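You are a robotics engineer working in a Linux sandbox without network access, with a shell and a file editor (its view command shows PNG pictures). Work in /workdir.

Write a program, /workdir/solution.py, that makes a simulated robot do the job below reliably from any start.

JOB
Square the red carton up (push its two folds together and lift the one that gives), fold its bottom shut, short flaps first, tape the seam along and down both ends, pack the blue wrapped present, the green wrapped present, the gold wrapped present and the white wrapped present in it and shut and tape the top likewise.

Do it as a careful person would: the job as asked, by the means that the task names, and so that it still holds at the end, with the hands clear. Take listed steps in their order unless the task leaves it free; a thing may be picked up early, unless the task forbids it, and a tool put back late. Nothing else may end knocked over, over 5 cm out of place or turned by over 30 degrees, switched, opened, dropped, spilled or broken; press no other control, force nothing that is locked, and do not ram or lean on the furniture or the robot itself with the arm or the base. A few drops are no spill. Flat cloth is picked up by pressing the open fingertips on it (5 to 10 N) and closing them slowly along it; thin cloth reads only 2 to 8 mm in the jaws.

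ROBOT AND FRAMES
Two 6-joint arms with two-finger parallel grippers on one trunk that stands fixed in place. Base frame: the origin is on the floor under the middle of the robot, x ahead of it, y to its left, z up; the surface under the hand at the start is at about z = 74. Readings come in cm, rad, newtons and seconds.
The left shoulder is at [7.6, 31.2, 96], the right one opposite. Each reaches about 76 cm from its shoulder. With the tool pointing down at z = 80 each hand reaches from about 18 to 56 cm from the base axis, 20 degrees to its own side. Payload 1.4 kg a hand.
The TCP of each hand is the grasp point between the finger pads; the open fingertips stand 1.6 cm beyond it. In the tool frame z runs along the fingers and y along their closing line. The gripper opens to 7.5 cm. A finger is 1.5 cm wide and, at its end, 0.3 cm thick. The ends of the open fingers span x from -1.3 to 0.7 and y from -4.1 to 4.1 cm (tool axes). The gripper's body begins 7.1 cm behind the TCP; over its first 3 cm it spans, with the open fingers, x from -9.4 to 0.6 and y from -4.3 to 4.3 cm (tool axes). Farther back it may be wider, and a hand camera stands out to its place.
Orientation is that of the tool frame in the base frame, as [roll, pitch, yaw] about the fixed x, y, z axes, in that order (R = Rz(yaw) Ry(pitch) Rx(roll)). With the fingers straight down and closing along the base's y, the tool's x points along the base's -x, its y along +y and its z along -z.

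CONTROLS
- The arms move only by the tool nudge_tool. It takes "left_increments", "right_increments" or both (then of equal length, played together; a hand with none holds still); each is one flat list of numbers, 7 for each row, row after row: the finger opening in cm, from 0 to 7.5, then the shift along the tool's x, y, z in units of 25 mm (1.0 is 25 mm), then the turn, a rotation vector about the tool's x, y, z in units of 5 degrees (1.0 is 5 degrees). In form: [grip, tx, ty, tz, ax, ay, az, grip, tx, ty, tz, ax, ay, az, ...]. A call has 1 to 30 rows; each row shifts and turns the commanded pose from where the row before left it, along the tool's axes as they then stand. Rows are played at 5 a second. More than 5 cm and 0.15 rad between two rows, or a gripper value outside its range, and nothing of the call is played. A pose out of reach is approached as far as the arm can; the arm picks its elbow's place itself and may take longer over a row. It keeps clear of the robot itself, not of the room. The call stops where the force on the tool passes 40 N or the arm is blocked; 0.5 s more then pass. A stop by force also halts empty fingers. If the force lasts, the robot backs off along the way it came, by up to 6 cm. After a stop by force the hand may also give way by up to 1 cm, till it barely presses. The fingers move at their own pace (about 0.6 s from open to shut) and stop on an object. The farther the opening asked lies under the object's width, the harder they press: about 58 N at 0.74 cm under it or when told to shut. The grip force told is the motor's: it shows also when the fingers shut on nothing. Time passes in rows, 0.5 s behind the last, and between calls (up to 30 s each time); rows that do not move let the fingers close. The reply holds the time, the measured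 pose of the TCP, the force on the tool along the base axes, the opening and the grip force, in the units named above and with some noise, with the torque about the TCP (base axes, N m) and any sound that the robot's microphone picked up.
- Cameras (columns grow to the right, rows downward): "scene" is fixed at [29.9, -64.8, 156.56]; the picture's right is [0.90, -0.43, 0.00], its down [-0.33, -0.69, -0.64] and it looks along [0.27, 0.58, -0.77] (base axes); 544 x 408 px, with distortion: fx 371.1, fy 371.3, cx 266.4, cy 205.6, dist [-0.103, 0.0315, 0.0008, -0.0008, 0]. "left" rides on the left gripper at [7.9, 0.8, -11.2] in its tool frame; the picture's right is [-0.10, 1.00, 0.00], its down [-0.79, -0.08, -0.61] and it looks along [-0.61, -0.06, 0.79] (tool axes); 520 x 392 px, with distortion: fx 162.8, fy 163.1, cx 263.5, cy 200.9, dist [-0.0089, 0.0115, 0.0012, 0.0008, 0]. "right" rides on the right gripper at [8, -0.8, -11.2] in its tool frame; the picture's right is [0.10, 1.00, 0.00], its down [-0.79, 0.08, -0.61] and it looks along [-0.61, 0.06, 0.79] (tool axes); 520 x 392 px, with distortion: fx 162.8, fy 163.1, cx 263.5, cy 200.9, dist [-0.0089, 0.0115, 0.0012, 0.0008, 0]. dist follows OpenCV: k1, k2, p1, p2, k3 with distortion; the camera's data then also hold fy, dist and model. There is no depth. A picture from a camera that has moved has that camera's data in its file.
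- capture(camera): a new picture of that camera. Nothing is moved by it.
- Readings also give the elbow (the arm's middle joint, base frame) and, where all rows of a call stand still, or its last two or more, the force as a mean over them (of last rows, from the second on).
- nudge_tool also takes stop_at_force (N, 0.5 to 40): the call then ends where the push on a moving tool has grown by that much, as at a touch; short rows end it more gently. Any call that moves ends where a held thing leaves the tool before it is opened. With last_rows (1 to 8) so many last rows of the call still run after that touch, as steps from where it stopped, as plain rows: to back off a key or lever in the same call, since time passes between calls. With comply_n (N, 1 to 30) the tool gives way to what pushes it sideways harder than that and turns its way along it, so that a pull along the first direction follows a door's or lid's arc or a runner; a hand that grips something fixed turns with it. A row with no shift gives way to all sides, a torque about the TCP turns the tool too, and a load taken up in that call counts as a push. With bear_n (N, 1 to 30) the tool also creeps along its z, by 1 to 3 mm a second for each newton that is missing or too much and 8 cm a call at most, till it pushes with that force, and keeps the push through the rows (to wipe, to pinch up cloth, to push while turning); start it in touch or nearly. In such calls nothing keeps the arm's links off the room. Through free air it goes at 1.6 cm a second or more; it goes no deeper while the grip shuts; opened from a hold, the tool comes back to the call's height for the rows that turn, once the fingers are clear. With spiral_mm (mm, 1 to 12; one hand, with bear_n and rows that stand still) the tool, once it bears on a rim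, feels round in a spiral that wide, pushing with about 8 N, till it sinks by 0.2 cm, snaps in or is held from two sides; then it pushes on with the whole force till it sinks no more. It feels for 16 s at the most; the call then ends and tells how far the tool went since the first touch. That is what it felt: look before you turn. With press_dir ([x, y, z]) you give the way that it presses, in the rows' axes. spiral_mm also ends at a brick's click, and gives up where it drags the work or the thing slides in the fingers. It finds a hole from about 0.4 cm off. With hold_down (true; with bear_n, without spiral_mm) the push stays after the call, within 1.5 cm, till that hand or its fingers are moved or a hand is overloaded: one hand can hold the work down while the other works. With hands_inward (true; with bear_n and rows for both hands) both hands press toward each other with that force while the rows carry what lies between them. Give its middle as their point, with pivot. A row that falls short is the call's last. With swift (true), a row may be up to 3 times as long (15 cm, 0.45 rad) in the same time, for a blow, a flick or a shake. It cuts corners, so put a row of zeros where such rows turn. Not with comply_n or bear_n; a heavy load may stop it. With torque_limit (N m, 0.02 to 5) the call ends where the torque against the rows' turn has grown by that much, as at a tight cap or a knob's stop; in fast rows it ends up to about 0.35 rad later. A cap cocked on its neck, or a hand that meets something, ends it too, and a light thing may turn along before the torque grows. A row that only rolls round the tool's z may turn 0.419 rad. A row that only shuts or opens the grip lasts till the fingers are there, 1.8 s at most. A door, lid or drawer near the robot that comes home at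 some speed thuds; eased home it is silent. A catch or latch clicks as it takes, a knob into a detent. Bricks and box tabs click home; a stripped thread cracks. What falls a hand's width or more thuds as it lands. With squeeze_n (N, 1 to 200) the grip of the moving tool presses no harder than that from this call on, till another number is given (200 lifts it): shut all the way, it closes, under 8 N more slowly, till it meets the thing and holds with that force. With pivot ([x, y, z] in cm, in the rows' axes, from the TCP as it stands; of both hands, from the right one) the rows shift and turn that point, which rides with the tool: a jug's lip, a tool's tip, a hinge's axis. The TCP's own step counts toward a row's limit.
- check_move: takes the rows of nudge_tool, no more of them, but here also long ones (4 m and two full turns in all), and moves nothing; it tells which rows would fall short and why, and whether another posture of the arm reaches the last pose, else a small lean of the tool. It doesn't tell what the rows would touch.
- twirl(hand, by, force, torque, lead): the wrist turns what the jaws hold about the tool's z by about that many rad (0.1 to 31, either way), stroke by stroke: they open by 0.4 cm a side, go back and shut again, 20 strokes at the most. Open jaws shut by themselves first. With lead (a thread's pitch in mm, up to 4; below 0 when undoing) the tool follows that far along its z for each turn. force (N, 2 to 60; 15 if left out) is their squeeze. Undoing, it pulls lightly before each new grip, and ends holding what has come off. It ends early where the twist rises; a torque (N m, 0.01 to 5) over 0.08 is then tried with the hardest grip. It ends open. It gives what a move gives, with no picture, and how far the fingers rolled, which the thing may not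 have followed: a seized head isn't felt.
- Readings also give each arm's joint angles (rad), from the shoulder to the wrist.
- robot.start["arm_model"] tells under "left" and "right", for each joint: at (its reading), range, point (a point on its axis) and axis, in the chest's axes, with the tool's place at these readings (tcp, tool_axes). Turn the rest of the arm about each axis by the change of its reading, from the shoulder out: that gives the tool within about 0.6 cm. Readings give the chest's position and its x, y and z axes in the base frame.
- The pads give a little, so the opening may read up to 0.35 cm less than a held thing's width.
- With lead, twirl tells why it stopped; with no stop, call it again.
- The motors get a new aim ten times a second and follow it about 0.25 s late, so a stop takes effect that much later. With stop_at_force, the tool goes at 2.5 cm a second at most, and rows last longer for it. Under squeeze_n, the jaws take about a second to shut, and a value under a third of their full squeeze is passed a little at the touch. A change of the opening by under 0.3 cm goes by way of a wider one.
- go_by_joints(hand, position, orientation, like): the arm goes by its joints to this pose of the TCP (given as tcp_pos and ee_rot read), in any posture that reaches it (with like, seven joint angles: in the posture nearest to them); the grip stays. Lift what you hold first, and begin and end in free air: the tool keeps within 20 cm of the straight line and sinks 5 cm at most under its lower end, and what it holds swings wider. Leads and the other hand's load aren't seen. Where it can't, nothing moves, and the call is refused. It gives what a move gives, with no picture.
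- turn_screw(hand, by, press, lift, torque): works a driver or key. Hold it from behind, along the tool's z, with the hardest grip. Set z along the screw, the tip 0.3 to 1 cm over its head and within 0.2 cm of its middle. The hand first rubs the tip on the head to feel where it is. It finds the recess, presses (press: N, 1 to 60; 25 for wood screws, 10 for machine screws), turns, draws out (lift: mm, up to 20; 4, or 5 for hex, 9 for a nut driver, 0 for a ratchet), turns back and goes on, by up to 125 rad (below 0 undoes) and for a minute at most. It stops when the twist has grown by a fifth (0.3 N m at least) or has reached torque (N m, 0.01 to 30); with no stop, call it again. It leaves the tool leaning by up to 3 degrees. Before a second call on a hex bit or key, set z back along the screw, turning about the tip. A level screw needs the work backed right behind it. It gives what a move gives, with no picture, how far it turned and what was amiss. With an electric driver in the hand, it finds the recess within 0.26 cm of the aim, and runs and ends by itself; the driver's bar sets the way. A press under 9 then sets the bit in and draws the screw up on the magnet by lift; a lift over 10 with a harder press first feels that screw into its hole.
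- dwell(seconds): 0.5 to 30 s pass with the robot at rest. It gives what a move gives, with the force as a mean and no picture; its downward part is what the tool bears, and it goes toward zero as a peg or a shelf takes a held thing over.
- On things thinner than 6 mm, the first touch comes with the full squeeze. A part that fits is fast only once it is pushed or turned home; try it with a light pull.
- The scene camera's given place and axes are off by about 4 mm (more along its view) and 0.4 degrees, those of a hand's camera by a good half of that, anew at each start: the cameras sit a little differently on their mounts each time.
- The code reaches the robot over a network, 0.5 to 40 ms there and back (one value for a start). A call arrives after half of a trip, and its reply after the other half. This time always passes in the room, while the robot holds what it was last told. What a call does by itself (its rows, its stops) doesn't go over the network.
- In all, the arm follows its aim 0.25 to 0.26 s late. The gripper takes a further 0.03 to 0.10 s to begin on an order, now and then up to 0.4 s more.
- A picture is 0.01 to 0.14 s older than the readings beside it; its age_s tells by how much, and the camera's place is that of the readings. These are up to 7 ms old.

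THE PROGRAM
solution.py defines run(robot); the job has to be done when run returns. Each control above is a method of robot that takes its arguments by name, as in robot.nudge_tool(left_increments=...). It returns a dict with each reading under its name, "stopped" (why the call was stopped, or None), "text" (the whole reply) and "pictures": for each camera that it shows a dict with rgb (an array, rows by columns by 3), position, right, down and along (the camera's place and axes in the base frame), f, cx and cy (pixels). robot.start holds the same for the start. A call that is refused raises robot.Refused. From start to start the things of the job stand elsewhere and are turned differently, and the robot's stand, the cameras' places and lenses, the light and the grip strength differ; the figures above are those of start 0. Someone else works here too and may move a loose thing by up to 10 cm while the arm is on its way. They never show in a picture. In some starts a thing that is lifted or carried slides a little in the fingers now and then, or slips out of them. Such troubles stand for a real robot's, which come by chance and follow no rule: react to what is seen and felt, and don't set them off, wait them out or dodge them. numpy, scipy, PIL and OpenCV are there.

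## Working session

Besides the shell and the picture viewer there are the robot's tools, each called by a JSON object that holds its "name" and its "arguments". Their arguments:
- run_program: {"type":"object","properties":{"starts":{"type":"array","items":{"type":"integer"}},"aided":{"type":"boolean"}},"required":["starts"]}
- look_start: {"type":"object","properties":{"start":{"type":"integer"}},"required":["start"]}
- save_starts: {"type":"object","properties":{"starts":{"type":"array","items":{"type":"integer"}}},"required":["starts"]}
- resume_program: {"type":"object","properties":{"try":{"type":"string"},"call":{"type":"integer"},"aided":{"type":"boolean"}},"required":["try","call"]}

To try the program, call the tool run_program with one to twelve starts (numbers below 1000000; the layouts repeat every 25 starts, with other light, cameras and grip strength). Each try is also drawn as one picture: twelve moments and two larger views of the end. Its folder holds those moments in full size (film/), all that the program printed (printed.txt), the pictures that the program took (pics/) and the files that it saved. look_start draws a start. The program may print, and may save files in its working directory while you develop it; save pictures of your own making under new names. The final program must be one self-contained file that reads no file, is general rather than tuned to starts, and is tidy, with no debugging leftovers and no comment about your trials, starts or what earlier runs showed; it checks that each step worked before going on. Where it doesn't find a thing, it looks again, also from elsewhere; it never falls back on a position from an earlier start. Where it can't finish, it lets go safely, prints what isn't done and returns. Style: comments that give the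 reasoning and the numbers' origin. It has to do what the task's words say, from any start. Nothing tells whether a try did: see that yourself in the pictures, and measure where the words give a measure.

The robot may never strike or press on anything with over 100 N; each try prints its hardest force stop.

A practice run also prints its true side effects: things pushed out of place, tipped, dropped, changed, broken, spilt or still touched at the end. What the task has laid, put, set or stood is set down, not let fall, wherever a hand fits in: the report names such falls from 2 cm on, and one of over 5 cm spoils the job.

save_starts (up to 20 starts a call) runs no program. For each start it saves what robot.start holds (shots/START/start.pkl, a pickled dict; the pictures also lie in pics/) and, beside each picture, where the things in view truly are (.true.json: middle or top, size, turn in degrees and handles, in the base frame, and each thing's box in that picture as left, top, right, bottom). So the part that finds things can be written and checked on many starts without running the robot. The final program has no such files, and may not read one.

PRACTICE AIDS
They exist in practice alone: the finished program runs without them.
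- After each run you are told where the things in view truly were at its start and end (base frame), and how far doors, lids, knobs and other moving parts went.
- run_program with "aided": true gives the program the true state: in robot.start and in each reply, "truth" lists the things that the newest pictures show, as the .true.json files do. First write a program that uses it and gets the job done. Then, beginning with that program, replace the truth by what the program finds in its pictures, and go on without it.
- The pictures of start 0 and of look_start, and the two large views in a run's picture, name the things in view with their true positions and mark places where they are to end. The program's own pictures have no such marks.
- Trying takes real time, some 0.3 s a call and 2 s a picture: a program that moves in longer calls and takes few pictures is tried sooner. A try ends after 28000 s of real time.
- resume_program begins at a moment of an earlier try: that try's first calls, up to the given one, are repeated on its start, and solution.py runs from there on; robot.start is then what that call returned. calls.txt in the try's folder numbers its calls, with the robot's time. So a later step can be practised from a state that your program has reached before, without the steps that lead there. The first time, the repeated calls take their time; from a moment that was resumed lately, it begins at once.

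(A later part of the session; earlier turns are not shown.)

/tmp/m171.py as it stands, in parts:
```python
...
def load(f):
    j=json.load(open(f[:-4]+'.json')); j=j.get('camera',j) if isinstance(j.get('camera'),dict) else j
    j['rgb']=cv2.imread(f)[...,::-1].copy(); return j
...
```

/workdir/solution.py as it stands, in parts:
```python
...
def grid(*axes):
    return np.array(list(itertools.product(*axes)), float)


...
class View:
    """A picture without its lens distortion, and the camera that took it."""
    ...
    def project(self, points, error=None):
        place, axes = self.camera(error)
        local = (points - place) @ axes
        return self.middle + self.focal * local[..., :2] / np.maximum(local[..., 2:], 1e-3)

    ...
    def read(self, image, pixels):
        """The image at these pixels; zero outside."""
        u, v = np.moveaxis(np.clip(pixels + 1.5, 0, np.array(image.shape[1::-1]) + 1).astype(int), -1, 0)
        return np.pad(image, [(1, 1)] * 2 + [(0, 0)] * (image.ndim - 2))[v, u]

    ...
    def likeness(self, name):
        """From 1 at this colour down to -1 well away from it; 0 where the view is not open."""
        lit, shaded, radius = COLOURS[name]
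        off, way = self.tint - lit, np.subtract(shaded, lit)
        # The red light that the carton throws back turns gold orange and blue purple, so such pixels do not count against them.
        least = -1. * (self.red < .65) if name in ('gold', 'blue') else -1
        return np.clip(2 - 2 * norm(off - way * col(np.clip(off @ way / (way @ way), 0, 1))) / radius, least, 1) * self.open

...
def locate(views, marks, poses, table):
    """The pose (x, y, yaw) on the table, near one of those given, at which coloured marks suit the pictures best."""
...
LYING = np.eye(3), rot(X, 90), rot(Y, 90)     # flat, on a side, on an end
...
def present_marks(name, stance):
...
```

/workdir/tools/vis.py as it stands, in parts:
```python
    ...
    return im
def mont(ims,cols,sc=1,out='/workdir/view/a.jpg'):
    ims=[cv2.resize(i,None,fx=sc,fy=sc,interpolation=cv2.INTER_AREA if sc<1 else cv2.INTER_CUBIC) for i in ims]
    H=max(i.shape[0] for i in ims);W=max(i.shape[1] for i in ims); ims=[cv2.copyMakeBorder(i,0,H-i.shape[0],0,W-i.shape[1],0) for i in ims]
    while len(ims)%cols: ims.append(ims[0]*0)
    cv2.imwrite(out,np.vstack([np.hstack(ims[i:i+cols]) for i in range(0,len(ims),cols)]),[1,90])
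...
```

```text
truly, at the start (base frame, cm): red carton middle [49.1, -12.4, 74.2], turned -60.0 degrees; wrapped present middle [41.6, 8.8, 75.9], turned 8.0 degrees; red carton inside top [45.3, -14.6, 82.3], turned -60.0 degrees; wrapped present middle [43.8, 22.1, 76.0], turned -104.0 degrees; wrapped present middle [60.8, 7.9, 75.7], turned -29.0 degrees; wrapped present middle [55.0, 22.3, 76.0], turned -38.0 degrees; red carton left bottom flap middle [40.0, -14.1, 74.8], turned to 0.0 degrees (shut 90.0, open 0.0); red carton front bottom flap middle [41.2, -16.9, 74.2], turned to 0.0 degrees (shut 90.0, open 0.0); red carton left wall middle [47.6, -9.7, 74.8], turned to 2.0 degrees (shut 90.0, open 0.0); red carton back bottom flap middle [49.1, -30.8, 75.1], turned to 0.0 degrees (shut 90.0, open 0.0); red carton left top flap middle [55.2, -5.4, 74.8], turned to 0.0 degrees (shut 90.0, open 0.0); red carton back wall middle [57.1, -26.2, 75.1], turned to 178.0 degrees (shut 90.0, open 0.0); red carton front top flap middle [57.1, -7.8, 74.2], turned to 0.0 degrees (shut 90.0, open 0.0); red carton back top flap middle [65.0, -21.7, 75.1], turned to 0.0 degrees (shut 90.0, open 0.0)
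truly, at the end (base frame, cm): red carton middle [39.6, -19.3, 79.2], turned 147.0 degrees; red carton right top flap middle [38.2, -8.6, 83.9], turned to 90.0 degrees (shut 90.0, open 0.0); red carton front top flap middle [41.8, -15.9, 84.3], turned to 90.1 degrees (shut 90.0, open 0.0); red carton right wall middle [34.8, -6.3, 79.2], turned to 90.6 degrees (shut 90.0, open 0.0); red carton back top flap middle [46.5, -9.1, 84.3], turned to 90.2 degrees (shut 90.0, open 0.0); red carton left top flap middle [50.2, -16.3, 83.9], turned to 89.9 degrees (shut 90.0, open 0.0); red carton back wall middle [48.7, -5.7, 79.2], turned to 89.4 degrees (shut 90.0, open 0.0); red carton left wall middle [53.6, -18.6, 79.2], turned to 90.6 degrees (shut 90.0, open 0.0)
truly, parts that move: red carton left bottom flap turns from 90 (shut) to 0 (open) degrees: 0 at the start, 0 to 120 on the way, 89.7 at the end; red carton front bottom flap turns from 90 (shut) to 0 (open) degrees: 0 at the start, -0.4 to 90.3 on the way, 90 at the end; red carton left wall turns from 90 (shut) to 0 (open) degrees: 2 at the start, 2 to 135 on the way, 90.6 at the end; red carton back bottom flap turns from 90 (shut) to 0 (open) degrees: 0 at the start, -0.3 to 90.3 on the way, 90 at the end; red carton left top flap turns from 90 (shut) to 0 (open) degrees: 0 at the start, 0 to 121.6 on the way, 89.9 at the end; red carton back wall turns from 90 (shut) to 0 (open) degrees: 178 at the start, 45 to 178 on the way, 89.4 at the end; red carton front top flap turns from 90 (shut) to 0 (open) degrees: 0 at the start, -0.2 to 90.3 on the way, 90.1 at the end; red carton back top flap turns from 90 (shut) to 0 (open) degrees: 0 at the start, -0.8 to 90.3 on the way, 90.2 at the end
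The carton is packed and taped.

start 191: the program ran to its end; ended at 1085 s after 621 calls; force stops 0; side effects: none; picture: runs/081_start191/film.png
truly, at the start (base frame, cm): red carton middle [42.6, -20.2, 74.2], turned -78.0 degrees; wrapped present middle [54.4, 5.1, 75.9], turned -161.0 degrees; red carton inside top [38.2, -21.1, 82.3], turned -78.0 degrees; wrapped present middle [37.9, 6.1, 76.0], turned -178.0 degrees; wrapped present middle [51.2, 18.7, 75.7], turned 105.0 degrees; wrapped present middle [62.4, 15.8, 76.0], turned -123.0 degrees; red carton left bottom flap middle [33.4, -19.1, 74.8], turned to 0.0 degrees (shut 90.0, open 0.0); red carton front bottom flap middle [33.7, -22.1, 74.2], turned to 0.0 degrees (shut 90.0, open 0.0); red carton left wall middle [42.0, -17.3, 74.8], turned to 2.0 degrees (shut 90.0, open 0.0); red carton left top flap middle [50.5, -15.4, 74.8], turned to 0.0 degrees (shut 90.0, open 0.0); red carton front top flap middle [51.5, -18.3, 74.2], turned to 0.0 degrees (shut 90.0, open 0.0); red carton back bottom flap middle [37.0, -37.8, 75.1], turned to 0.0 degrees (shut 90.0, open 0.0); red carton back wall middle [45.9, -35.8, 75.1], turned to 178.0 degrees (shut 90.0, open 0.0); red carton right bottom flap middle [38.0, -40.6, 74.5], turned to -0.0 degrees (shut 90.0, open 0.0); red carton back top flap middle [54.9, -33.9, 75.1], turned to 0.0 degrees (shut 90.0, open 0.0); kettle switch middle [68.8, 51.3, 85.8], turned to 0.0 degrees (shut 0.0, open 14.0)
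truly, at the end (base frame, cm): red carton middle [39.0, -19.3, 79.2], turned 147.0 degrees; red carton right top flap middle [37.5, -8.6, 83.9], turned to 90.0 degrees (shut 90.0, open 0.0); red carton front top flap middle [41.2, -15.9, 84.3], turned to 90.2 degrees (shut 90.0, open 0.0); red carton right wall middle [34.1, -6.3, 79.2], turned to 90.2 degrees (shut 90.0, open 0.0); red carton back top flap middle [45.8, -9.0, 84.3], turned to 90.2 degrees (shut 90.0, open 0.0); red carton left top flap middle [49.4, -16.3, 83.9], turned to 90.0 degrees (shut 90.0, open 0.0); red carton back wall middle [48.0, -5.6, 79.2], turned to 89.8 degrees (shut 90.0, open 0.0); red carton left wall middle [52.8, -18.6, 79.2], turned to 90.2 degrees (shut 90.0, open 0.0); red carton front bottom flap middle [41.2, -15.9, 74.2], turned to 90.0 degrees (shut 90.0, open 0.0); blue tape gun middle [57.8, -52.6, 76.9], turned 27.0 degrees
truly, parts that move: red carton left bottom flap turns from 90 (shut) to 0 (open) degrees: 0 at the start, 0 to 125.6 on the way, 89.7 at the end; red carton front bottom flap turns from 90 (shut) to 0 (open) degrees: 0 at the start, -0.7 to 90.3 on the way, 90 at the end; red carton left wall turns from 90 (shut) to 0 (open) degrees: 2 at the start, 2 to 135 on the way, 90.2 at the end; red carton left top flap turns from 90 (shut) to 0 (open) degrees: 0 at the start, 0 to 119.9 on the way, 90 at the end; red carton front top flap turns from 90 (shut) to 0 (open) degrees: 0 at the start, -1.2 to 90.3 on the way, 90.2 at the end; red carton back bottom flap turns from 90 (shut) to 0 (open) degrees: 0 at the start, 0 to 90.3 on the way, 90 at the end; red carton back wall turns from 90 (shut) to 0 (open) degrees: 178 at the start, 45 to 178 on the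 way, 89.8 at the end; red carton right bottom flap turns from 90 (shut) to 0 (open) degrees: -0 at the start, -0 to 137.9 on the way, 89.7 at the end
Beginning an action anew, because the gun has slipped from the hand.
The carton is packed and taped.
```

```bash
cd /workdir; python3 - <<'E'
import cv2,numpy as np,glob
S=[179,195]+list(range(182,192))
ims=[]
for s in S:
    f=sorted(glob.glob('runs/081_start%d/film/*'%s)); im=cv2.imread('runs/081_start%d/film.png'%s)
    print(s,[x.split('/')[-1] for x in f][-4:]) if s==179 else 0
    sc=cv2.imread([x for x in f if x.split('/')[-1].startswith('11')][0])
    m=(sc[...,2].astype(int)>2.2*sc[...,1])&(sc[...,2]>90)
    n,l,st,c=cv2.connectedComponentsWithStats(m.astype(np.uint8)); k=1+st[1:,4].argmax(); x,y=c[k].astype(int)
    x=np.clip(x,110,sc.shape[1]-110); y=np.clip(y,85,sc.shape[0]-85)
    t=cv2.resize(sc[y-85:y+85,x-110:x+110],(396,306),interpolation=cv2.INTER_CUBIC); cv2.putText(t,str(s),(5,22),0,.8,(255,255,255),2); ims.append(t)
cv2.imwrite('view/a.jpg',np.vstack([np.hstack(ims[i:i+4]) for i in (0,4,8)]))
E
```

```text
179 ['08_936s.png', '09_1006s.png', '10_1122s.png', '11_1233s.png']
```

View /workdir/view/a.jpg

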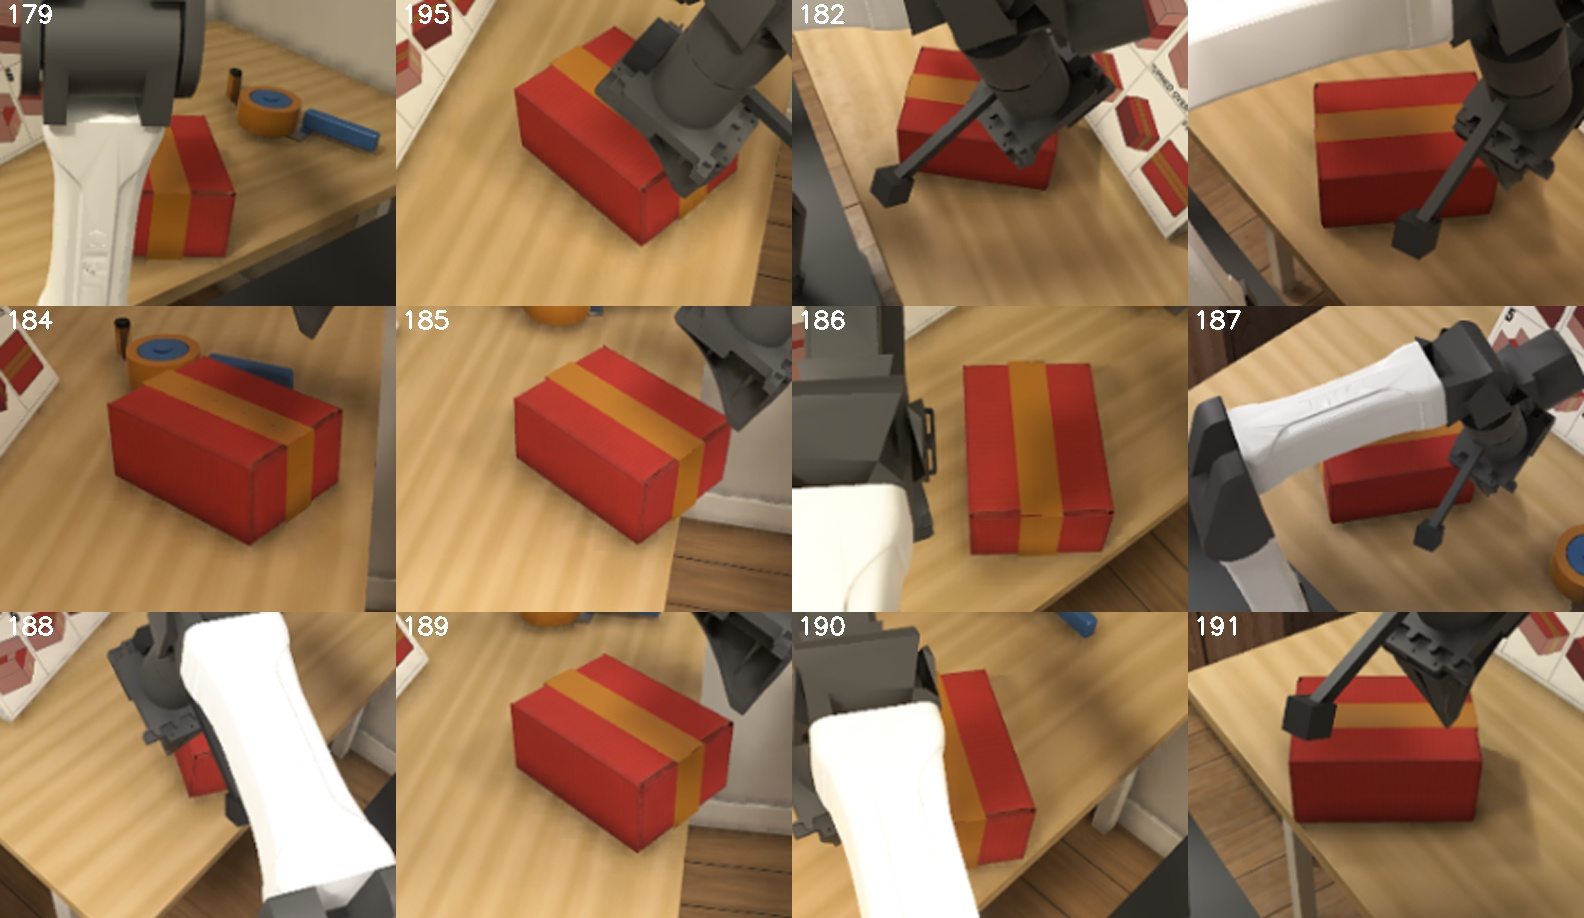

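View /workdir/runs/081_start187/film.png

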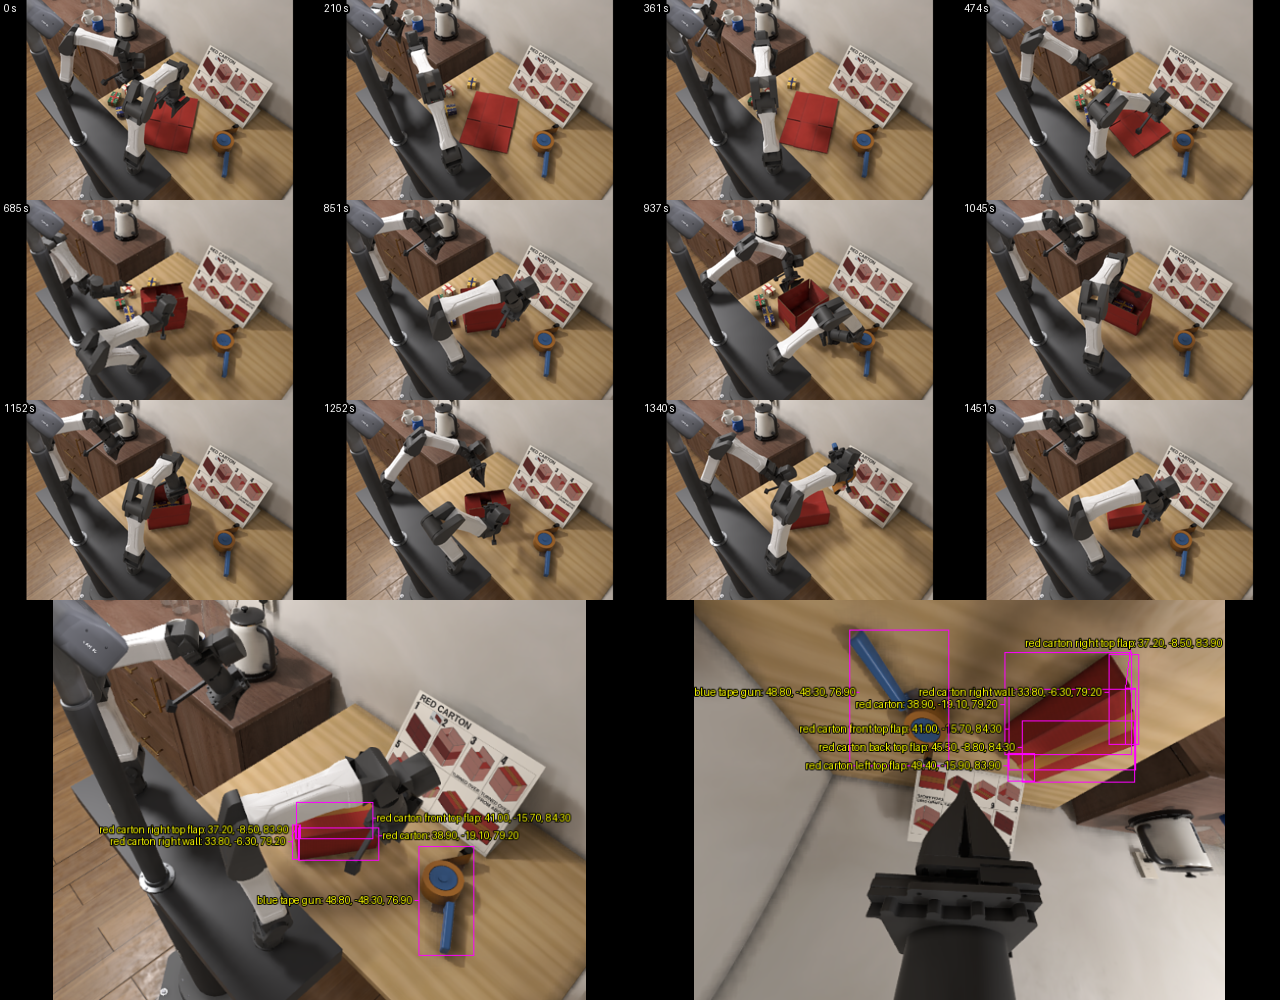

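```bash
cd /workdir; cat > /tmp/ver.py <<'E'
import cv2,numpy as np,glob,json,sys
run=sys.argv[1]; S=[int(x) for x in sys.argv[2:]]
def pics(s):
    out=[]
    for f in sorted(glob.glob('runs/%s_start%d/pics/*.png'%(run,s)),key=lambda f:int(f.split('/')[-1].split('_')[0])):
        out.append((int(f.split('/')[-1].split('_')[0]),f.split('_')[-1][:-4],f,json.load(open(f[:-4]+'.json'))))
    return out
A=[];B=[]
for s in S:
    P=pics(s)
    # pictures from within the carton: right camera, alone (no scene picture just before)
    ins=[p for k,p in enumerate(P) if p[1]=='right' and P[k-1][0]<p[0]-1 and 30<p[3]['position'][0]<40 and -22<p[3]['position'][1]<-8 and 96<p[3]['position'][2]<106]
    k=P.index(ins[-1]); after=[p for p in P[k+1:] if p[1]=='right'][:3]
    t=[cv2.resize(cv2.imread(p[2])[:260,90:480],(260,173)) for p in (ins[-1],after[2])]
    t=np.vstack(t); cv2.putText(t,str(s),(5,22),0,.7,(255,255,255),2); A.append(t)
    t=[cv2.resize(cv2.imread(p[2])[:300,35:485],(260,173)) for p in [p for p in P if p[1]=='left'][-1:]+[p for p in P if p[1]=='right'][-1:]]
    t=np.vstack(t); cv2.putText(t,str(s),(5,22),0,.7,(255,255,255),2); B.append(t)
for n,X in (('a',A),('b',B)):
    X+= [X[0]*0]*(12-len(X)); cv2.imwrite('view/%s.jpg'%n,np.vstack([np.hstack(X[i:i+6]) for i in (0,6)]))
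E
python3 /tmp/ver.py 081 179 195 182 183 184 185 186 187 188 189 190 191
```

```text
(no output)
```

View /workdir/view/a.jpg

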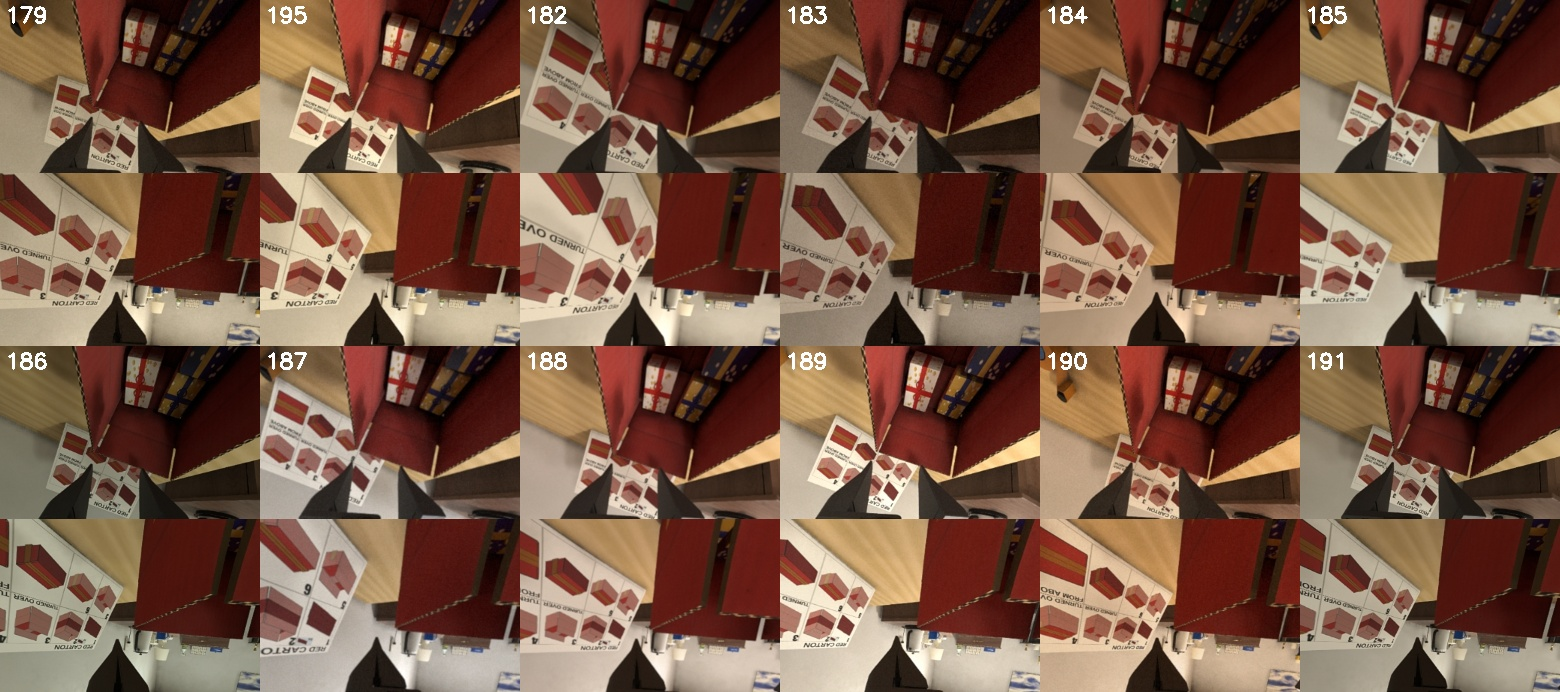

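View /workdir/view/b.jpg

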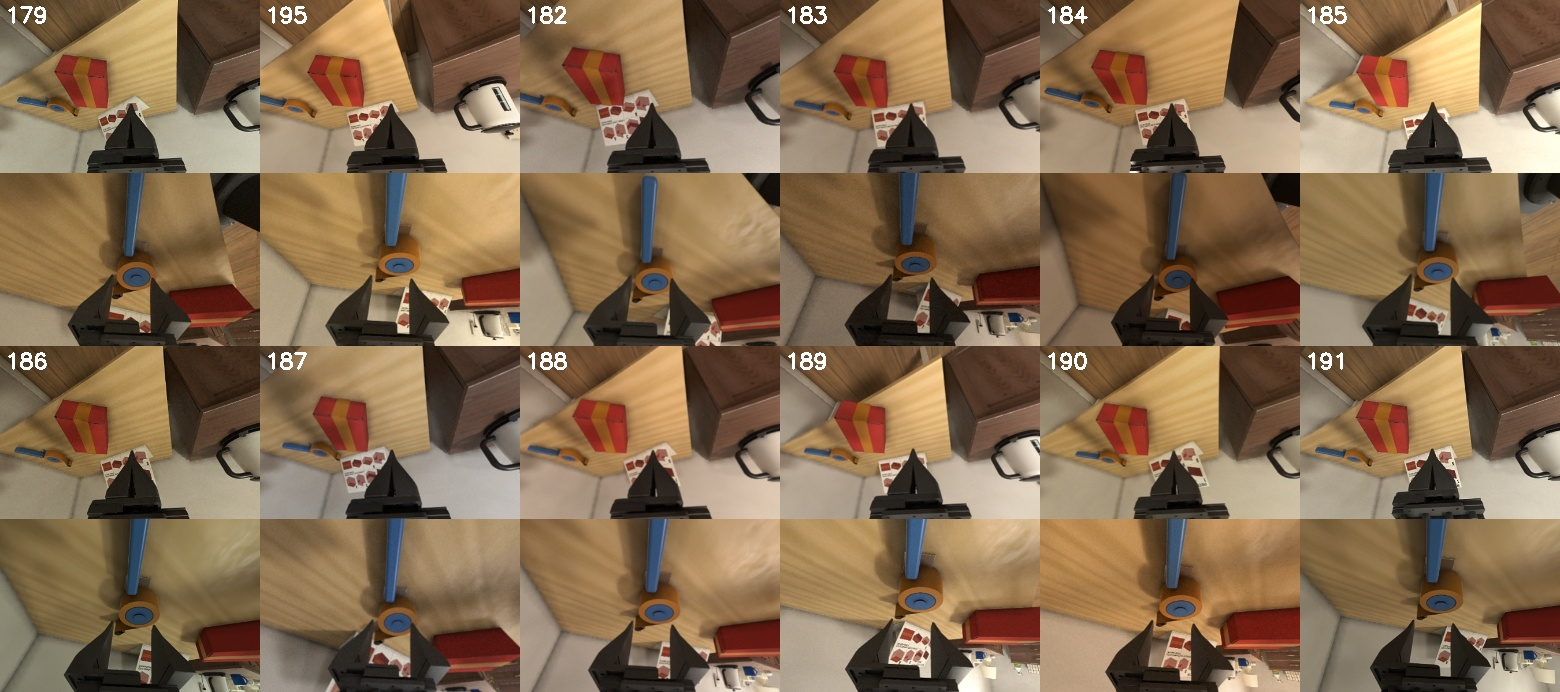

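```bash
cd /workdir; ls runs/081_start187/pics | grep png | head -60 | tr '\n' ' '; python3 - <<'E'
import cv2,numpy as np,glob
f=sorted(glob.glob('runs/081_start187/pics/*_left.png')+glob.glob('runs/081_start187/pics/*_right.png'))
f=[x for x in f if 9<int(x.split('/')[-1][:3])<75][:12]; print(f)
ims=[]
for x in f:
    t=cv2.resize(cv2.imread(x),(390,294)); cv2.putText(t,x.split('/')[-1],(5,285),0,.6,(0,255,255),2); ims.append(t)
ims+=[ims[0]*0]*(12-len(ims))
cv2.imwrite('view/a.jpg',np.vstack([np.hstack(ims[i:i+4]) for i in (0,4,8)]))
E
sed -n '/^COLOURS/,/^class View/p' src/c_see.py; sed -n '/def __init__(self, picture/,/def camera/p;/def likeness/,/def carton_mask/p;/^def locate/,/^def table_edge/p;/^def present_marks/,/^def gun_marks/p' src/c_see.py
```

```text
000_left.png 000_right.png 000_scene.png 003_scene.png 004_left.png 005_right.png 007_scene.png 008_right.png 010_scene.png 011_left.png 014_scene.png 015_left.png 017_scene.png 018_left.png 022_right.png 024_right.png 025_scene.png 027_right.png 028_scene.png 030_right.png 031_scene.png 033_right.png 034_scene.png 042_scene.png 043_left.png 044_right.png 048_right.png 050_right.png 051_scene.png 053_right.png 054_scene.png 056_right.png 057_scene.png 059_right.png 060_scene.png 068_scene.png 069_left.png 070_right.png 072_left.png 077_right.png 080_right.png 081_scene.png 083_right.png 084_scene.png 086_right.png 087_scene.png 089_right.png 090_scene.png 098_scene.png 099_left.png 100_right.png 102_left.png 107_right.png 109_right.png 110_scene.png 112_right.png 113_scene.png 115_right.png 116_scene.png 118_right.png ['runs/081_start187/pics/011_left.png', 'runs/081_start187/pics/015_left.png', 'runs/081_start187/pics/018_left.png', 'runs/081_start187/pics/022_right.png', 'runs/081_start187/pics/024_right.png',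 'runs/081_start187/pics/027_right.png', 'runs/081_start187/pics/030_right.png', 'runs/081_start187/pics/033_right.png', 'runs/081_start187/pics/043_left.png', 'runs/081_start187/pics/044_right.png', 'runs/081_start187/pics/048_right.png', 'runs/081_start187/pics/050_right.png']
COLOURS = dict(table=((0, 0, -.03), (0, -.01, -.04), .2), red=((.85, .23, 0), (.85, -.05, -.13), .5),
               blue=((-.22, .85, -.17), (-.05, .45, -.27), .4), green=((-.6, .08, -.13), (-.3, -.15, -.32), .32),
               gold=((-.03, -.25, .06), (.06, -.45, -.06), .24), white=((-.16, .29, .09), (-.1, .22, -.03), .22),
               steel=((-.6, .8, -.1), (-.55, .7, -.13), .45), orange=((.22, -.4, -.05), (.23, -.45, -.07), .32))


class View:
    def __init__(self, picture, pivot=None):
        self.arm = None
        self.focal = np.array([picture['f'], picture.get('fy', picture['f'])])
        self.middle = np.array([picture['cx'], picture['cy']])
        K = np.array([[self.focal[0], 0, self.middle[0]], [0, self.focal[1], self.middle[1]], [0, 0, 1]])
        dist = np.array(picture.get('dist', np.zeros(5)), float)
        rgb = np.ascontiguousarray(picture['rgb'])
        self.rgb = cv2.undistort(rgb, K, dist).astype(np.float32)
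        self.open = cv2.undistort(np.full(rgb.shape[:2], 255, np.uint8), K, dist) == 255
        self.place = np.array(picture['position'], float)
        self.axes = np.column_stack([picture[k] for k in ('right', 'down', 'along')])
        # The camera is off its reading by a shift and a turn about the pivot, and these depend on the robot's errors.
        self.pivot = self.place if pivot is None else pivot
        self.error, self.depends = np.zeros(6), None
        # Colours as log ratios to green, which shade does not change.
        logs = np.log(cv2.GaussianBlur(self.rgb, (0, 0), .7) + 2)
        self.red, self.blue, self.light = logs[..., 0] - logs[..., 1], logs[..., 2] - logs[..., 1], np.exp(logs.max(-1))
        # The bright wood of the table is the reference against colour cast and exposure.
        colour = np.stack([self.red, self.blue, .3 * logs.max(-1)], -1)
        wood = colour[self.open & (abs(self.red - .25) < .15) & (abs(self.blue + .45) < .15) & (self.light > 100)]
        self.tint = colour - (np.median(wood, 0) if len(wood) > 2000 else [.25, -.45, 1.52])

    def camera(self, error=None):
    def likeness(self, name):
        """From 1 at this colour down to -1 well away from it; 0 where the view is not open."""
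        lit, shaded, radius = COLOURS[name]
        off, way = self.tint - lit, np.subtract(shaded, lit)
        # The red light that the carton throws back turns gold orange and blue purple, so such pixels do not count against them.
        least = -1. * (self.red < .65) if name in ('gold', 'blue') else -1
        return np.clip(2 - 2 * norm(off - way * col(np.clip(off @ way / (way @ way), 0, 1))) / radius, least, 1) * self.open

    def carton_mask(self, bridge=0):
def locate(views, marks, poses, table):
    """The pose (x, y, yaw) on the table, near one of those given, at which coloured marks suit the pictures best."""
    marks = np.random.default_rng(0).permutation(np.array(marks))
    used, colour = np.unique(marks[:, 6].astype(int), return_inverse=True)
    sharp = [np.stack([view.likeness(list(COLOURS)[k]) for k in used], -1).astype(np.float32) for view in views]
    soft = [cv2.GaussianBlur(likeness, (0, 0), 1.2).reshape(likeness.shape) for likeness in sharp]

    def scores(poses, maps, some=slice(None)):
        turns, total = np.swapaxes(rot(Z, poses[:, 2]), 1, 2), 0
        points = marks[some, :3] @ turns + np.c_[poses[:, :2], np.full(len(poses), table)][:, None]
        for view, likeness in zip(views, maps):
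            # A mark counts by the area that it shows to the camera.
            shown = np.maximum(((marks[some, 3:6] @ turns) * unit(view.camera()[0] - points)).sum(-1), 0) * marks[some, 7]
            found = np.take_along_axis(view.read(likeness, view.project(points)), colour[some][None, :, None], -1)
            kinds = np.eye(len(used))[colour[some]]
            sums, areas = (shown * found[..., 0]) @ kinds, shown @ kinds + 1e-9
            # One colour alone is not enough: much in the room is plain white.
            total += sums.sum(-1) / areas.sum(-1) + .5 * np.minimum((sums / areas).min(-1) + .3, 0)
        return total / len(views)

    poses = poses[np.argsort(-scores(poses, soft, slice(48)))[:600]]
    for step, keep in ((.5, 12), (.3, 6), (.15, 3), (.08, 1)):
        best = poses[np.argsort(-scores(poses, soft))[:keep]]
        poses = (best[:, None] + step * grid(*[(-1, 0, 1)] * 2, (-10, -5, 0, 5, 10))).reshape(-1, 3)
    final = scores(poses, sharp)
    return poses[final.argmax()], final.max()


def table_edge(views, inner, outwards):
def present_marks(name, stance):
    size, ribbon = PRESENTS[name]
    a, b, c = np.diag(size) / 2 @ stance.T
    centre, marks = abs(a + b + c) * Z, []
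    # The ribbon crosses on the two broad faces and runs over the middle of the others. It is thin, so it counts double.
    for out, u, v in ((c, a, b), (-c, -a, b), (a, b, c), (-a, -b, c), (b, -a, c), (-b, a, c)):
        middle, du, dv = centre + out, unit(u) * RIBBON / 2, unit(v) * RIBBON / 2 * (v is b)
        if middle[2] > 1:
            marks += 2 * (patch(middle, du, v, ribbon, 1) + (patch(middle, u, dv, ribbon, 1) if v is b else []))
            for i, j in grid((-1, 1), (-1, 1)):
                marks += patch(middle + i * (u + du) / 2 + j * (v + dv) / 2, (u - du) / 2, (v - dv) / 2, name, .9)
    return marks


def gun_marks(up):
```

View /workdir/view/a.jpg

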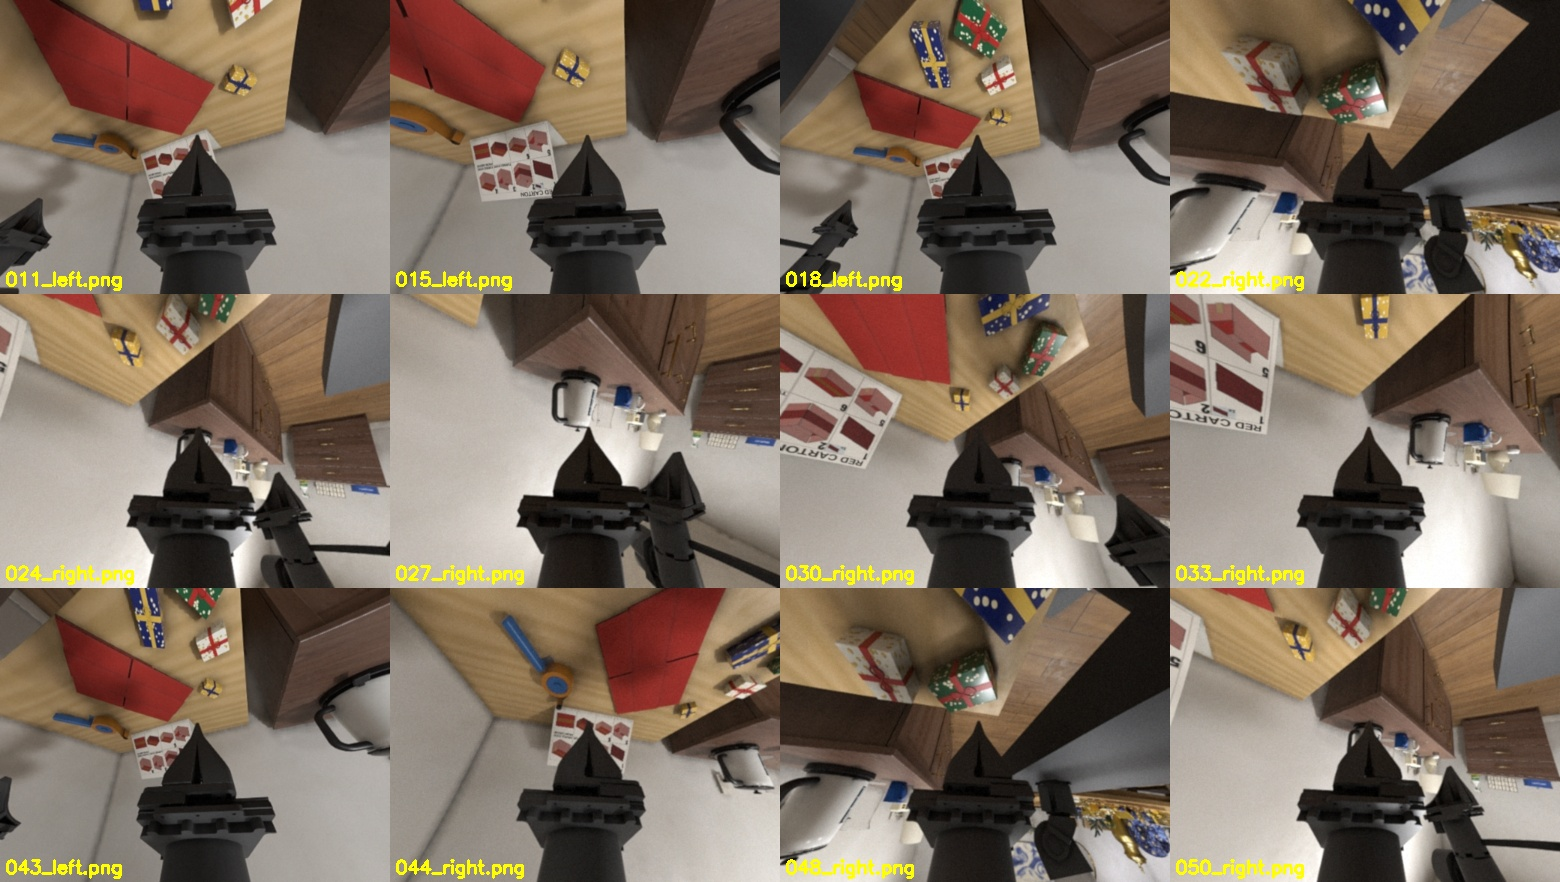

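```bash
cd /workdir; sed -n 1,150p src/f_shut.py; awk '{print $1,$2,$4}' runs/081_start189/calls.txt | sed -n 560,760p | awk '{printf "%s:%s%s ", $1, int($2), substr($3,1,1)}'
```

```text
# ---------------------------------------------------------------- folding the flaps
RIGHT, FAR, LEFT, NEAR = range(4)
SET = .59                                 # the share of a bend that a crease keeps, after it was held for 25 s
MOMENTS = 36, 27                          # N cm that bend a long and a short crease


class Flap:
    """An upper flap of the standing carton. Its angle counts from upright, inwards."""

    def __init__(self, carton, which):
        self.out = az(carton.yaw + 90 * which - 90)
        self.hinge = carton.centre + WALLS[which % 2] * Z + self.out * ((SHORT, LONG)[which % 2] + BOARD / 2)

    def along(self, angle):
        return Z * col(cos(angle)) - self.out * col(sin(angle))

    def at(self, angle, radius, off=0):
        return self.hinge + self.along(angle) * col(radius) + self.along(angle - 90) * col(off)

    def polar(self, x, off):
        inward, up = (self.hinge - x) @ self.out, (x - self.hinge)[2]
        radius = np.hypot(inward, up)
        return np.degrees(np.arctan2(inward, up) + off / radius), radius


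def set_flap(job, which, angle):
    upper = job.carton.upper.copy()
    upper[which] = angle
    job.expect(job.carton.changed(upper=upper))


class Push:
    """One hand's way of folding a flap with its fingertips."""

    def __init__(self, job, arm, which, last):
        self.job, self.arm, self.which, self.last = job, arm, which, last
        self.first = job.carton.upper[which]
        self.moment = MOMENTS[which % 2]
        # Two fingertips side by side keep the near wall from turning, which would shear the carton.
        self.gap = OPEN if which == NEAR else 0
        options = grid([0] if which == NEAR else range(40, 91, 10), range(15, 51, 5), range(30, 76, 5))
        wish = {RIGHT: (70, 20, 35), FAR: (80, 30, 60), LEFT: (70, 20, 35), NEAR: (0, 20, 55)}[which]
        job.things['carton'] = [board for k, board in enumerate(job.carton.boards()) if k not in self.touched()]
        self.way = job.choose(arm, options, lambda *way: [self.ready(way)] + [
            self.touch(t, way=way) for t in np.linspace(0, 1 if which % 2 else .7, 5)],
            self.gap, ('arm',), abs(options - wish) @ [.004, .01, .005], 1.5)
        job.expect(job.carton)

    def touched(self):
        return [4 + self.which]

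    def angle(self, t):
        return self.first + (self.last - self.first) * t

    def touch(self, t, off=.5, way=None):
        heading, low, steep = self.way if way is None else way
        carton, angle = self.job.carton, self.angle(t)
        x = Flap(carton, self.which).at(angle, mix(6.6, 5.4, (angle - 45) / 45), off)
        if self.which == FAR:
            # Fingers that reach over from the side meet this flap's edge first, 3 cm short of their tips.
            x = x + 1.5 * az(carton.yaw + 90) + Flap(carton, FAR).along(angle - 90) * mix(1.2, 0, angle / 50)
        return x, aim(carton.yaw - self.arm.side * heading, mix(low, steep, t))

    def ready(self, way=None):
        x, R = self.touch(0, 2.5, way)
        return x + Z * (4 if self.which == FAR else 0), R

    def aim(self, t):
        flap, angle = Flap(self.job.carton, self.which), self.angle(t)
        x, R = self.touch(t)
        # A push towards the hinge as well presses the carton onto the table.
        force = flap.along(angle + 90) * self.moment / flap.polar(x, 0)[1] - 1.5 * flap.along(angle) * cos(min(angle, 90))
        return Aim(x, R, force=force * mix(.3, 1, (angle - self.first) / 15))

    def behind(self, t):
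        """By how much the flap lags. Also learns how stiff its crease is."""
        flap, angle = Flap(self.job.carton, self.which), self.angle(t)
        got, radius = flap.polar(self.arm.point(), (self.touch(t)[0] - flap.hinge) @ flap.along(angle - 90))
        log('      %s th %.0f got %.0f r %.1f M %.0f/%.0f' % (self.arm.name[0], angle, got, radius, self.moment, self.arm.pushing() @ flap.along(got + 90) * radius))
        if radius < 3:
            raise Trouble('the fingers slid down the flap')
        if angle > self.first + 12:
            self.moment = np.clip(self.arm.pushing() @ flap.along(got + 90) * radius + .3 * (angle - got),
                                  .85 * MOMENTS[self.which % 2], 60)
        return angle - got

    def withdraw(self):
        set_flap(self.job, self.which, SET * self.last)
        return [self.touch(.8, .8), self.touch(.6, 1.5), self.touch(.45, 2)]


class Brace(Push):
    """The left hand's fingertips on the wall under its flap, where they take the other hand's push."""

    def __init__(self, job, push):
        self.push = push
        super().__init__(job, job.left, LEFT, 0)

    def touched(self):
        return [LEFT]

    def touch(self, t, off=.5, way=None):
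        return Flap(self.job.carton, LEFT).at(0, -1.3, off), super().touch(0, off, way)[1]

    def aim(self, t):
        return Aim(*self.touch(t), force=-self.push.aim(t).force * [1, 1, 0])

    def withdraw(self):
        return [self.touch(0, off) for off in (.8, 1.5, 2.5)]


def push_flaps(job, flaps, last):
    """Folds two opposite flaps, or the right one, to this angle and lets go. Each hand holds the carton against the other."""
    for _ in job.until_still():
        pushes = [Push(job, arm, which, last) for arm, which in zip((job.right, job.left), flaps)]
        hands = pushes if len(flaps) == 2 else [*pushes, Brace(job, *pushes)]
        job.take_up({hand.arm: (*hand.ready(), hand.gap) for hand in hands})
        job.look(job.left, job.right, shift=.7)
    job.move({hand.arm: [hand.ready(), hand.touch(0, 2)] for hand in hands}, 1.5)
    before = 0
    for t in np.r_[0, np.linspace(.14, 1, int(last / 22) + 1)]:
        for _ in range(3):
            job.move({hand.arm: [hand.aim((before + t) / 2), hand.aim(t)] for hand in hands}, .7)
            before = t
            lags = [push.behind(t) for push in pushes]
            note(job)
            if (max(lags) if t == 1 else np.mean(lags)) < 6:
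                break
        if np.mean(lags) > 10:
            raise Trouble('a flap does not fold')
    job.wait(25)
    job.move({hand.arm: hand.withdraw() for hand in hands}, 1)


def lock_short_flaps(job, bias):
    """Folds the left flap while the right hand's fingertips hold one short flap each. Tells whether it went.

    The short flaps spring back by 15 degrees from shut, and a long flap would jam against their edges.
    """
    left, right, last = job.left, job.right, 66

    def press(heading, dip, above):
        return job.carton.at(bias, -.8, above), aim(job.carton.yaw + heading, dip)

    def pinch(dip, angle, back=0):
        # On the flap's near end and in its plane: a pinch bends it without pushing the carton away.
        R = rot(az(job.carton.yaw), angle) @ aim(job.carton.yaw, dip)
        return Flap(job.carton, LEFT).at(angle, 5.9) + (2.1 - LONG) * az(job.carton.yaw) - back * R[..., 2], R
560:971n 561:972n 562:975n 563:977n 564:977c 565:977c 566:977c 567:981n 568:985n 569:985c 570:985c 571:985c 572:987n 573:988n 574:989n 575:991n 576:992n 577:993n 578:995n 579:997n 580:999n 581:1002n 582:1002c 583:1002c 584:1002c 585:1004n 586:1004c 587:1005n 588:1009n 589:1012n 590:1012c 591:1012c 592:1012c 593:1014n 594:1015n 595:1017n 596:1018n 597:1019n 598:1021n 599:1022n 600:1024n 601:1027n 602:1030n 603:1030c 604:1030c 605:1030c 606:1032n 607:1032c 608:1033n 609:1036n 610:1040n 611:1040c 612:1040c 613:1040c 614:1042n 615:1043n 616:1045n 617:1046n 618:1047n 619:1048n 620:1050n 621:1052n 622:1055n 623:1057n 624:1057c 625:1057c 626:1058c 627:1063n 628:1063c 629:1065n 630:1068n 631:1072n 632:1072c 633:1073c 634:1073c 635:1074n 636:1076n 637:1077n 638:1078n 639:1080n 640:1081n 641:1083n 642:1085n 643:1088n 644:1091n 645:1091c 646:1091c 647:1091c 648:1093n 649:1093c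 650:1094n 651:1097n 652:1101n 653:1101c 654:1101c 655:1101c 656:1102n 657:1104n 658:1105n 659:1107n 660:1108n 661:1109n 662:1111n 663:1113n 664:1115n 665:1118n 666:1118c 667:1118c 668:1118c 669:1120n 670:1120c 671:1121n 672:1124n 673:1128n 674:1128c 675:1128c 676:1128c 677:1130n 678:1131n 679:1132n 680:1134n 681:1135n 682:1136n 683:1138n 684:1140n 685:1142n 686:1145n 687:1145c 688:1145c 689:1145c 690:1147n 691:1147c 692:1148n 693:1149n 694:1154n 695:1154c 696:1154c 697:1154c 698:1155n 699:1156n 700:1157n 701:1160n 702:1161n 703:1162n 704:1162c 705:1162c 706:1163c 707:1172n 708:1176n 709:1176c 710:1176c 711:1176c 712:1178n 713:1180n 714:1181n 715:1183n 716:1184n 717:1185n 718:1186n 719:1188n 720:1189n 721:1215d 722:1217n 723:1220n 724:1222n 725:1222c 726:1222c 727:1222c 728:1224n 729:1225n 730:1226n 731:1227n 732:1229n 733:1230n 734:1232n 735:1233n 736:1236n 737:1246d 738:1248n 739:1249n 740:1251n 741:1252n 742:1253n 743:1258n 744:1264n 745:1265n 746:1265c 747:1265c 748:1265c 749:1267n 750:1268n 751:1269n 752:1271n 753:1272n 754:1274n 755:1275n 756:1301d 757:1303n 758:1303c 759:1303c 760:1303c 
```

```bash
cd /workdir; cat > /tmp/g187.py <<'E'
import sys,json,glob,cv2,numpy as np
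G={'__name__':'offline'}; exec(open('/workdir/solution.py').read(),G); globals().update({k:v for k,v in G.items() if k!='__name__'})
def load(f):
    j=json.load(open(f[:-4]+'.json')); j['rgb']=cv2.imread(f)[...,::-1].copy(); return j
ims=[]
for n in ('018_left','022_right','030_right','048_right','077_right'):
    p=load('runs/081_start187/pics/%s.png'%n); v=View(p,np.array(p['position']))
    poses=grid(np.arange(-13,14)+27.6,np.arange(-13,14)+16.2,np.arange(0,180,20))
    pose,s=locate([v],present_marks('green',LYING[0]),poses,74.)
    colour=np.stack([v.red,v.blue,.3*np.log(v.light)],-1); ref=(colour-v.tint)[0,0]
    print(n,pose.round(1),'%.2f'%s,'ref',ref.round(2),p['position'])
    px=v.project(np.array([[*pose[:2],77.]]))[0].astype(int); y0,x0=max(px[1]-60,0),max(px[0]-70,0)
    cr=lambda a:cv2.resize(a[y0:y0+120,x0:x0+140],(280,240),interpolation=cv2.INTER_NEAREST)
    g=lambda k:cv2.cvtColor(((v.likeness(k)+1)*127).astype(np.uint8),cv2.COLOR_GRAY2BGR)
    ims.append(np.vstack([cr(v.rgb[...,::-1].astype(np.uint8)),cr(g('green')),cr(g('red'))]))
    w=v.tint[y0:y0+120,x0:x0+140].reshape(-1,3); print('   greenish',np.percentile(w[w[:,0]<-.3],[10,50,90],axis=0).round(2).tolist(),'reddish',np.percentile(w[w[:,0]>.35],[10,50,90],axis=0).round(2).tolist())
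cv2.imwrite('view/a.jpg',np.hstack(ims))
E
python3 /tmp/g187.py; python3 - <<'E'
import cv2,numpy as np,glob
F=sorted(glob.glob('runs/081_start189/pics/*.png'),key=lambda f:int(f.split('/')[-1].split('_')[0]))
F=[f for f in F if 615<int(f.split('/')[-1].split('_')[0])<800]; print([f.split('/')[-1] for f in F])
E
```

```text
018_left [26.6 17.4 31.2] 0.52 ref [ 0.18 -0.35  1.51] [18.72, 19.99, 108.49]
   greenish [[-1.11, -0.1, -0.18], [-0.73, -0.06, -0.16], [-0.33, 0.16, -0.07]] reddish [[0.46, 0.09, -0.04], [0.85, 0.23, 0.02], [1.07, 0.28, 0.05]]
022_right [ 39.6   2.2 154.7] 0.00 ref [ 0.21 -0.35  1.47] [26.16, 4.16, 91.81]
['616_left.png', '617_right.png', '619_left.png', '623_scene.png', '624_left.png', '625_right.png', '636_scene.png', '637_left.png', '638_right.png', '640_left.png', '644_scene.png', '645_left.png', '646_right.png', '657_scene.png', '658_left.png', '659_right.png', '661_left.png', '665_scene.png', '666_left.png', '667_right.png', '678_scene.png', '679_left.png', '680_right.png', '682_left.png', '686_scene.png', '687_left.png', '688_right.png', '699_scene.png', '700_left.png', '701_right.png', '703_left.png', '707_scene.png', '708_left.png', '709_right.png', '720_scene.png', '721_left.png', '722_right.png', '724_left.png', '728_scene.png', '729_left.png', '730_right.png', '737_scene.png', '738_left.png', '739_right.png', '742_scene.png', '743_left.png', '744_right.png', '758_scene.png', '759_left.png', '760_right.png', '779_scene.png', '780_left.png', '781_right.png', '791_scene.png', '792_left.png', '793_right.png', '795_right.png']Traceback (most recent call last):
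  File "/tmp/g187.py", line 16, in <module>
    w=v.tint[y0:y0+120,x0:x0+140].reshape(-1,3); print('   greenish',np.percentile(w[w[:,0]<-.3],[10,50,90],axis=0).round(2).tolist(),'reddish',np.percentile(w[w[:,0]>.35],[10,50,90],axis=0).round(2).tolist())
                                                                     ~~~~~~~~~~~~~^^^^^^^^^^^^^^^^^^^^^^^^^^^^^^^^^
    return _quantile_unchecked(
        a, q, axis, out, overwrite_input, method, keepdims, weights)
    return _ureduce(a,
                    func=_quantile_ureduce_func,
    ...<5 lines>...
                    overwrite_input=overwrite_input,
                    method=method)
    r = func(a, **kwargs)
    result = _quantile(arr,
                       quantiles=q,
    ...<2 lines>...
                       out=out,
                       weights=wgt)
    slices_having_nans = np.isnan(arr[-1, ...])
                                  ~~~^^^^^^^^^
IndexError: index -1 is out of bounds for axis 0 with size 0
```

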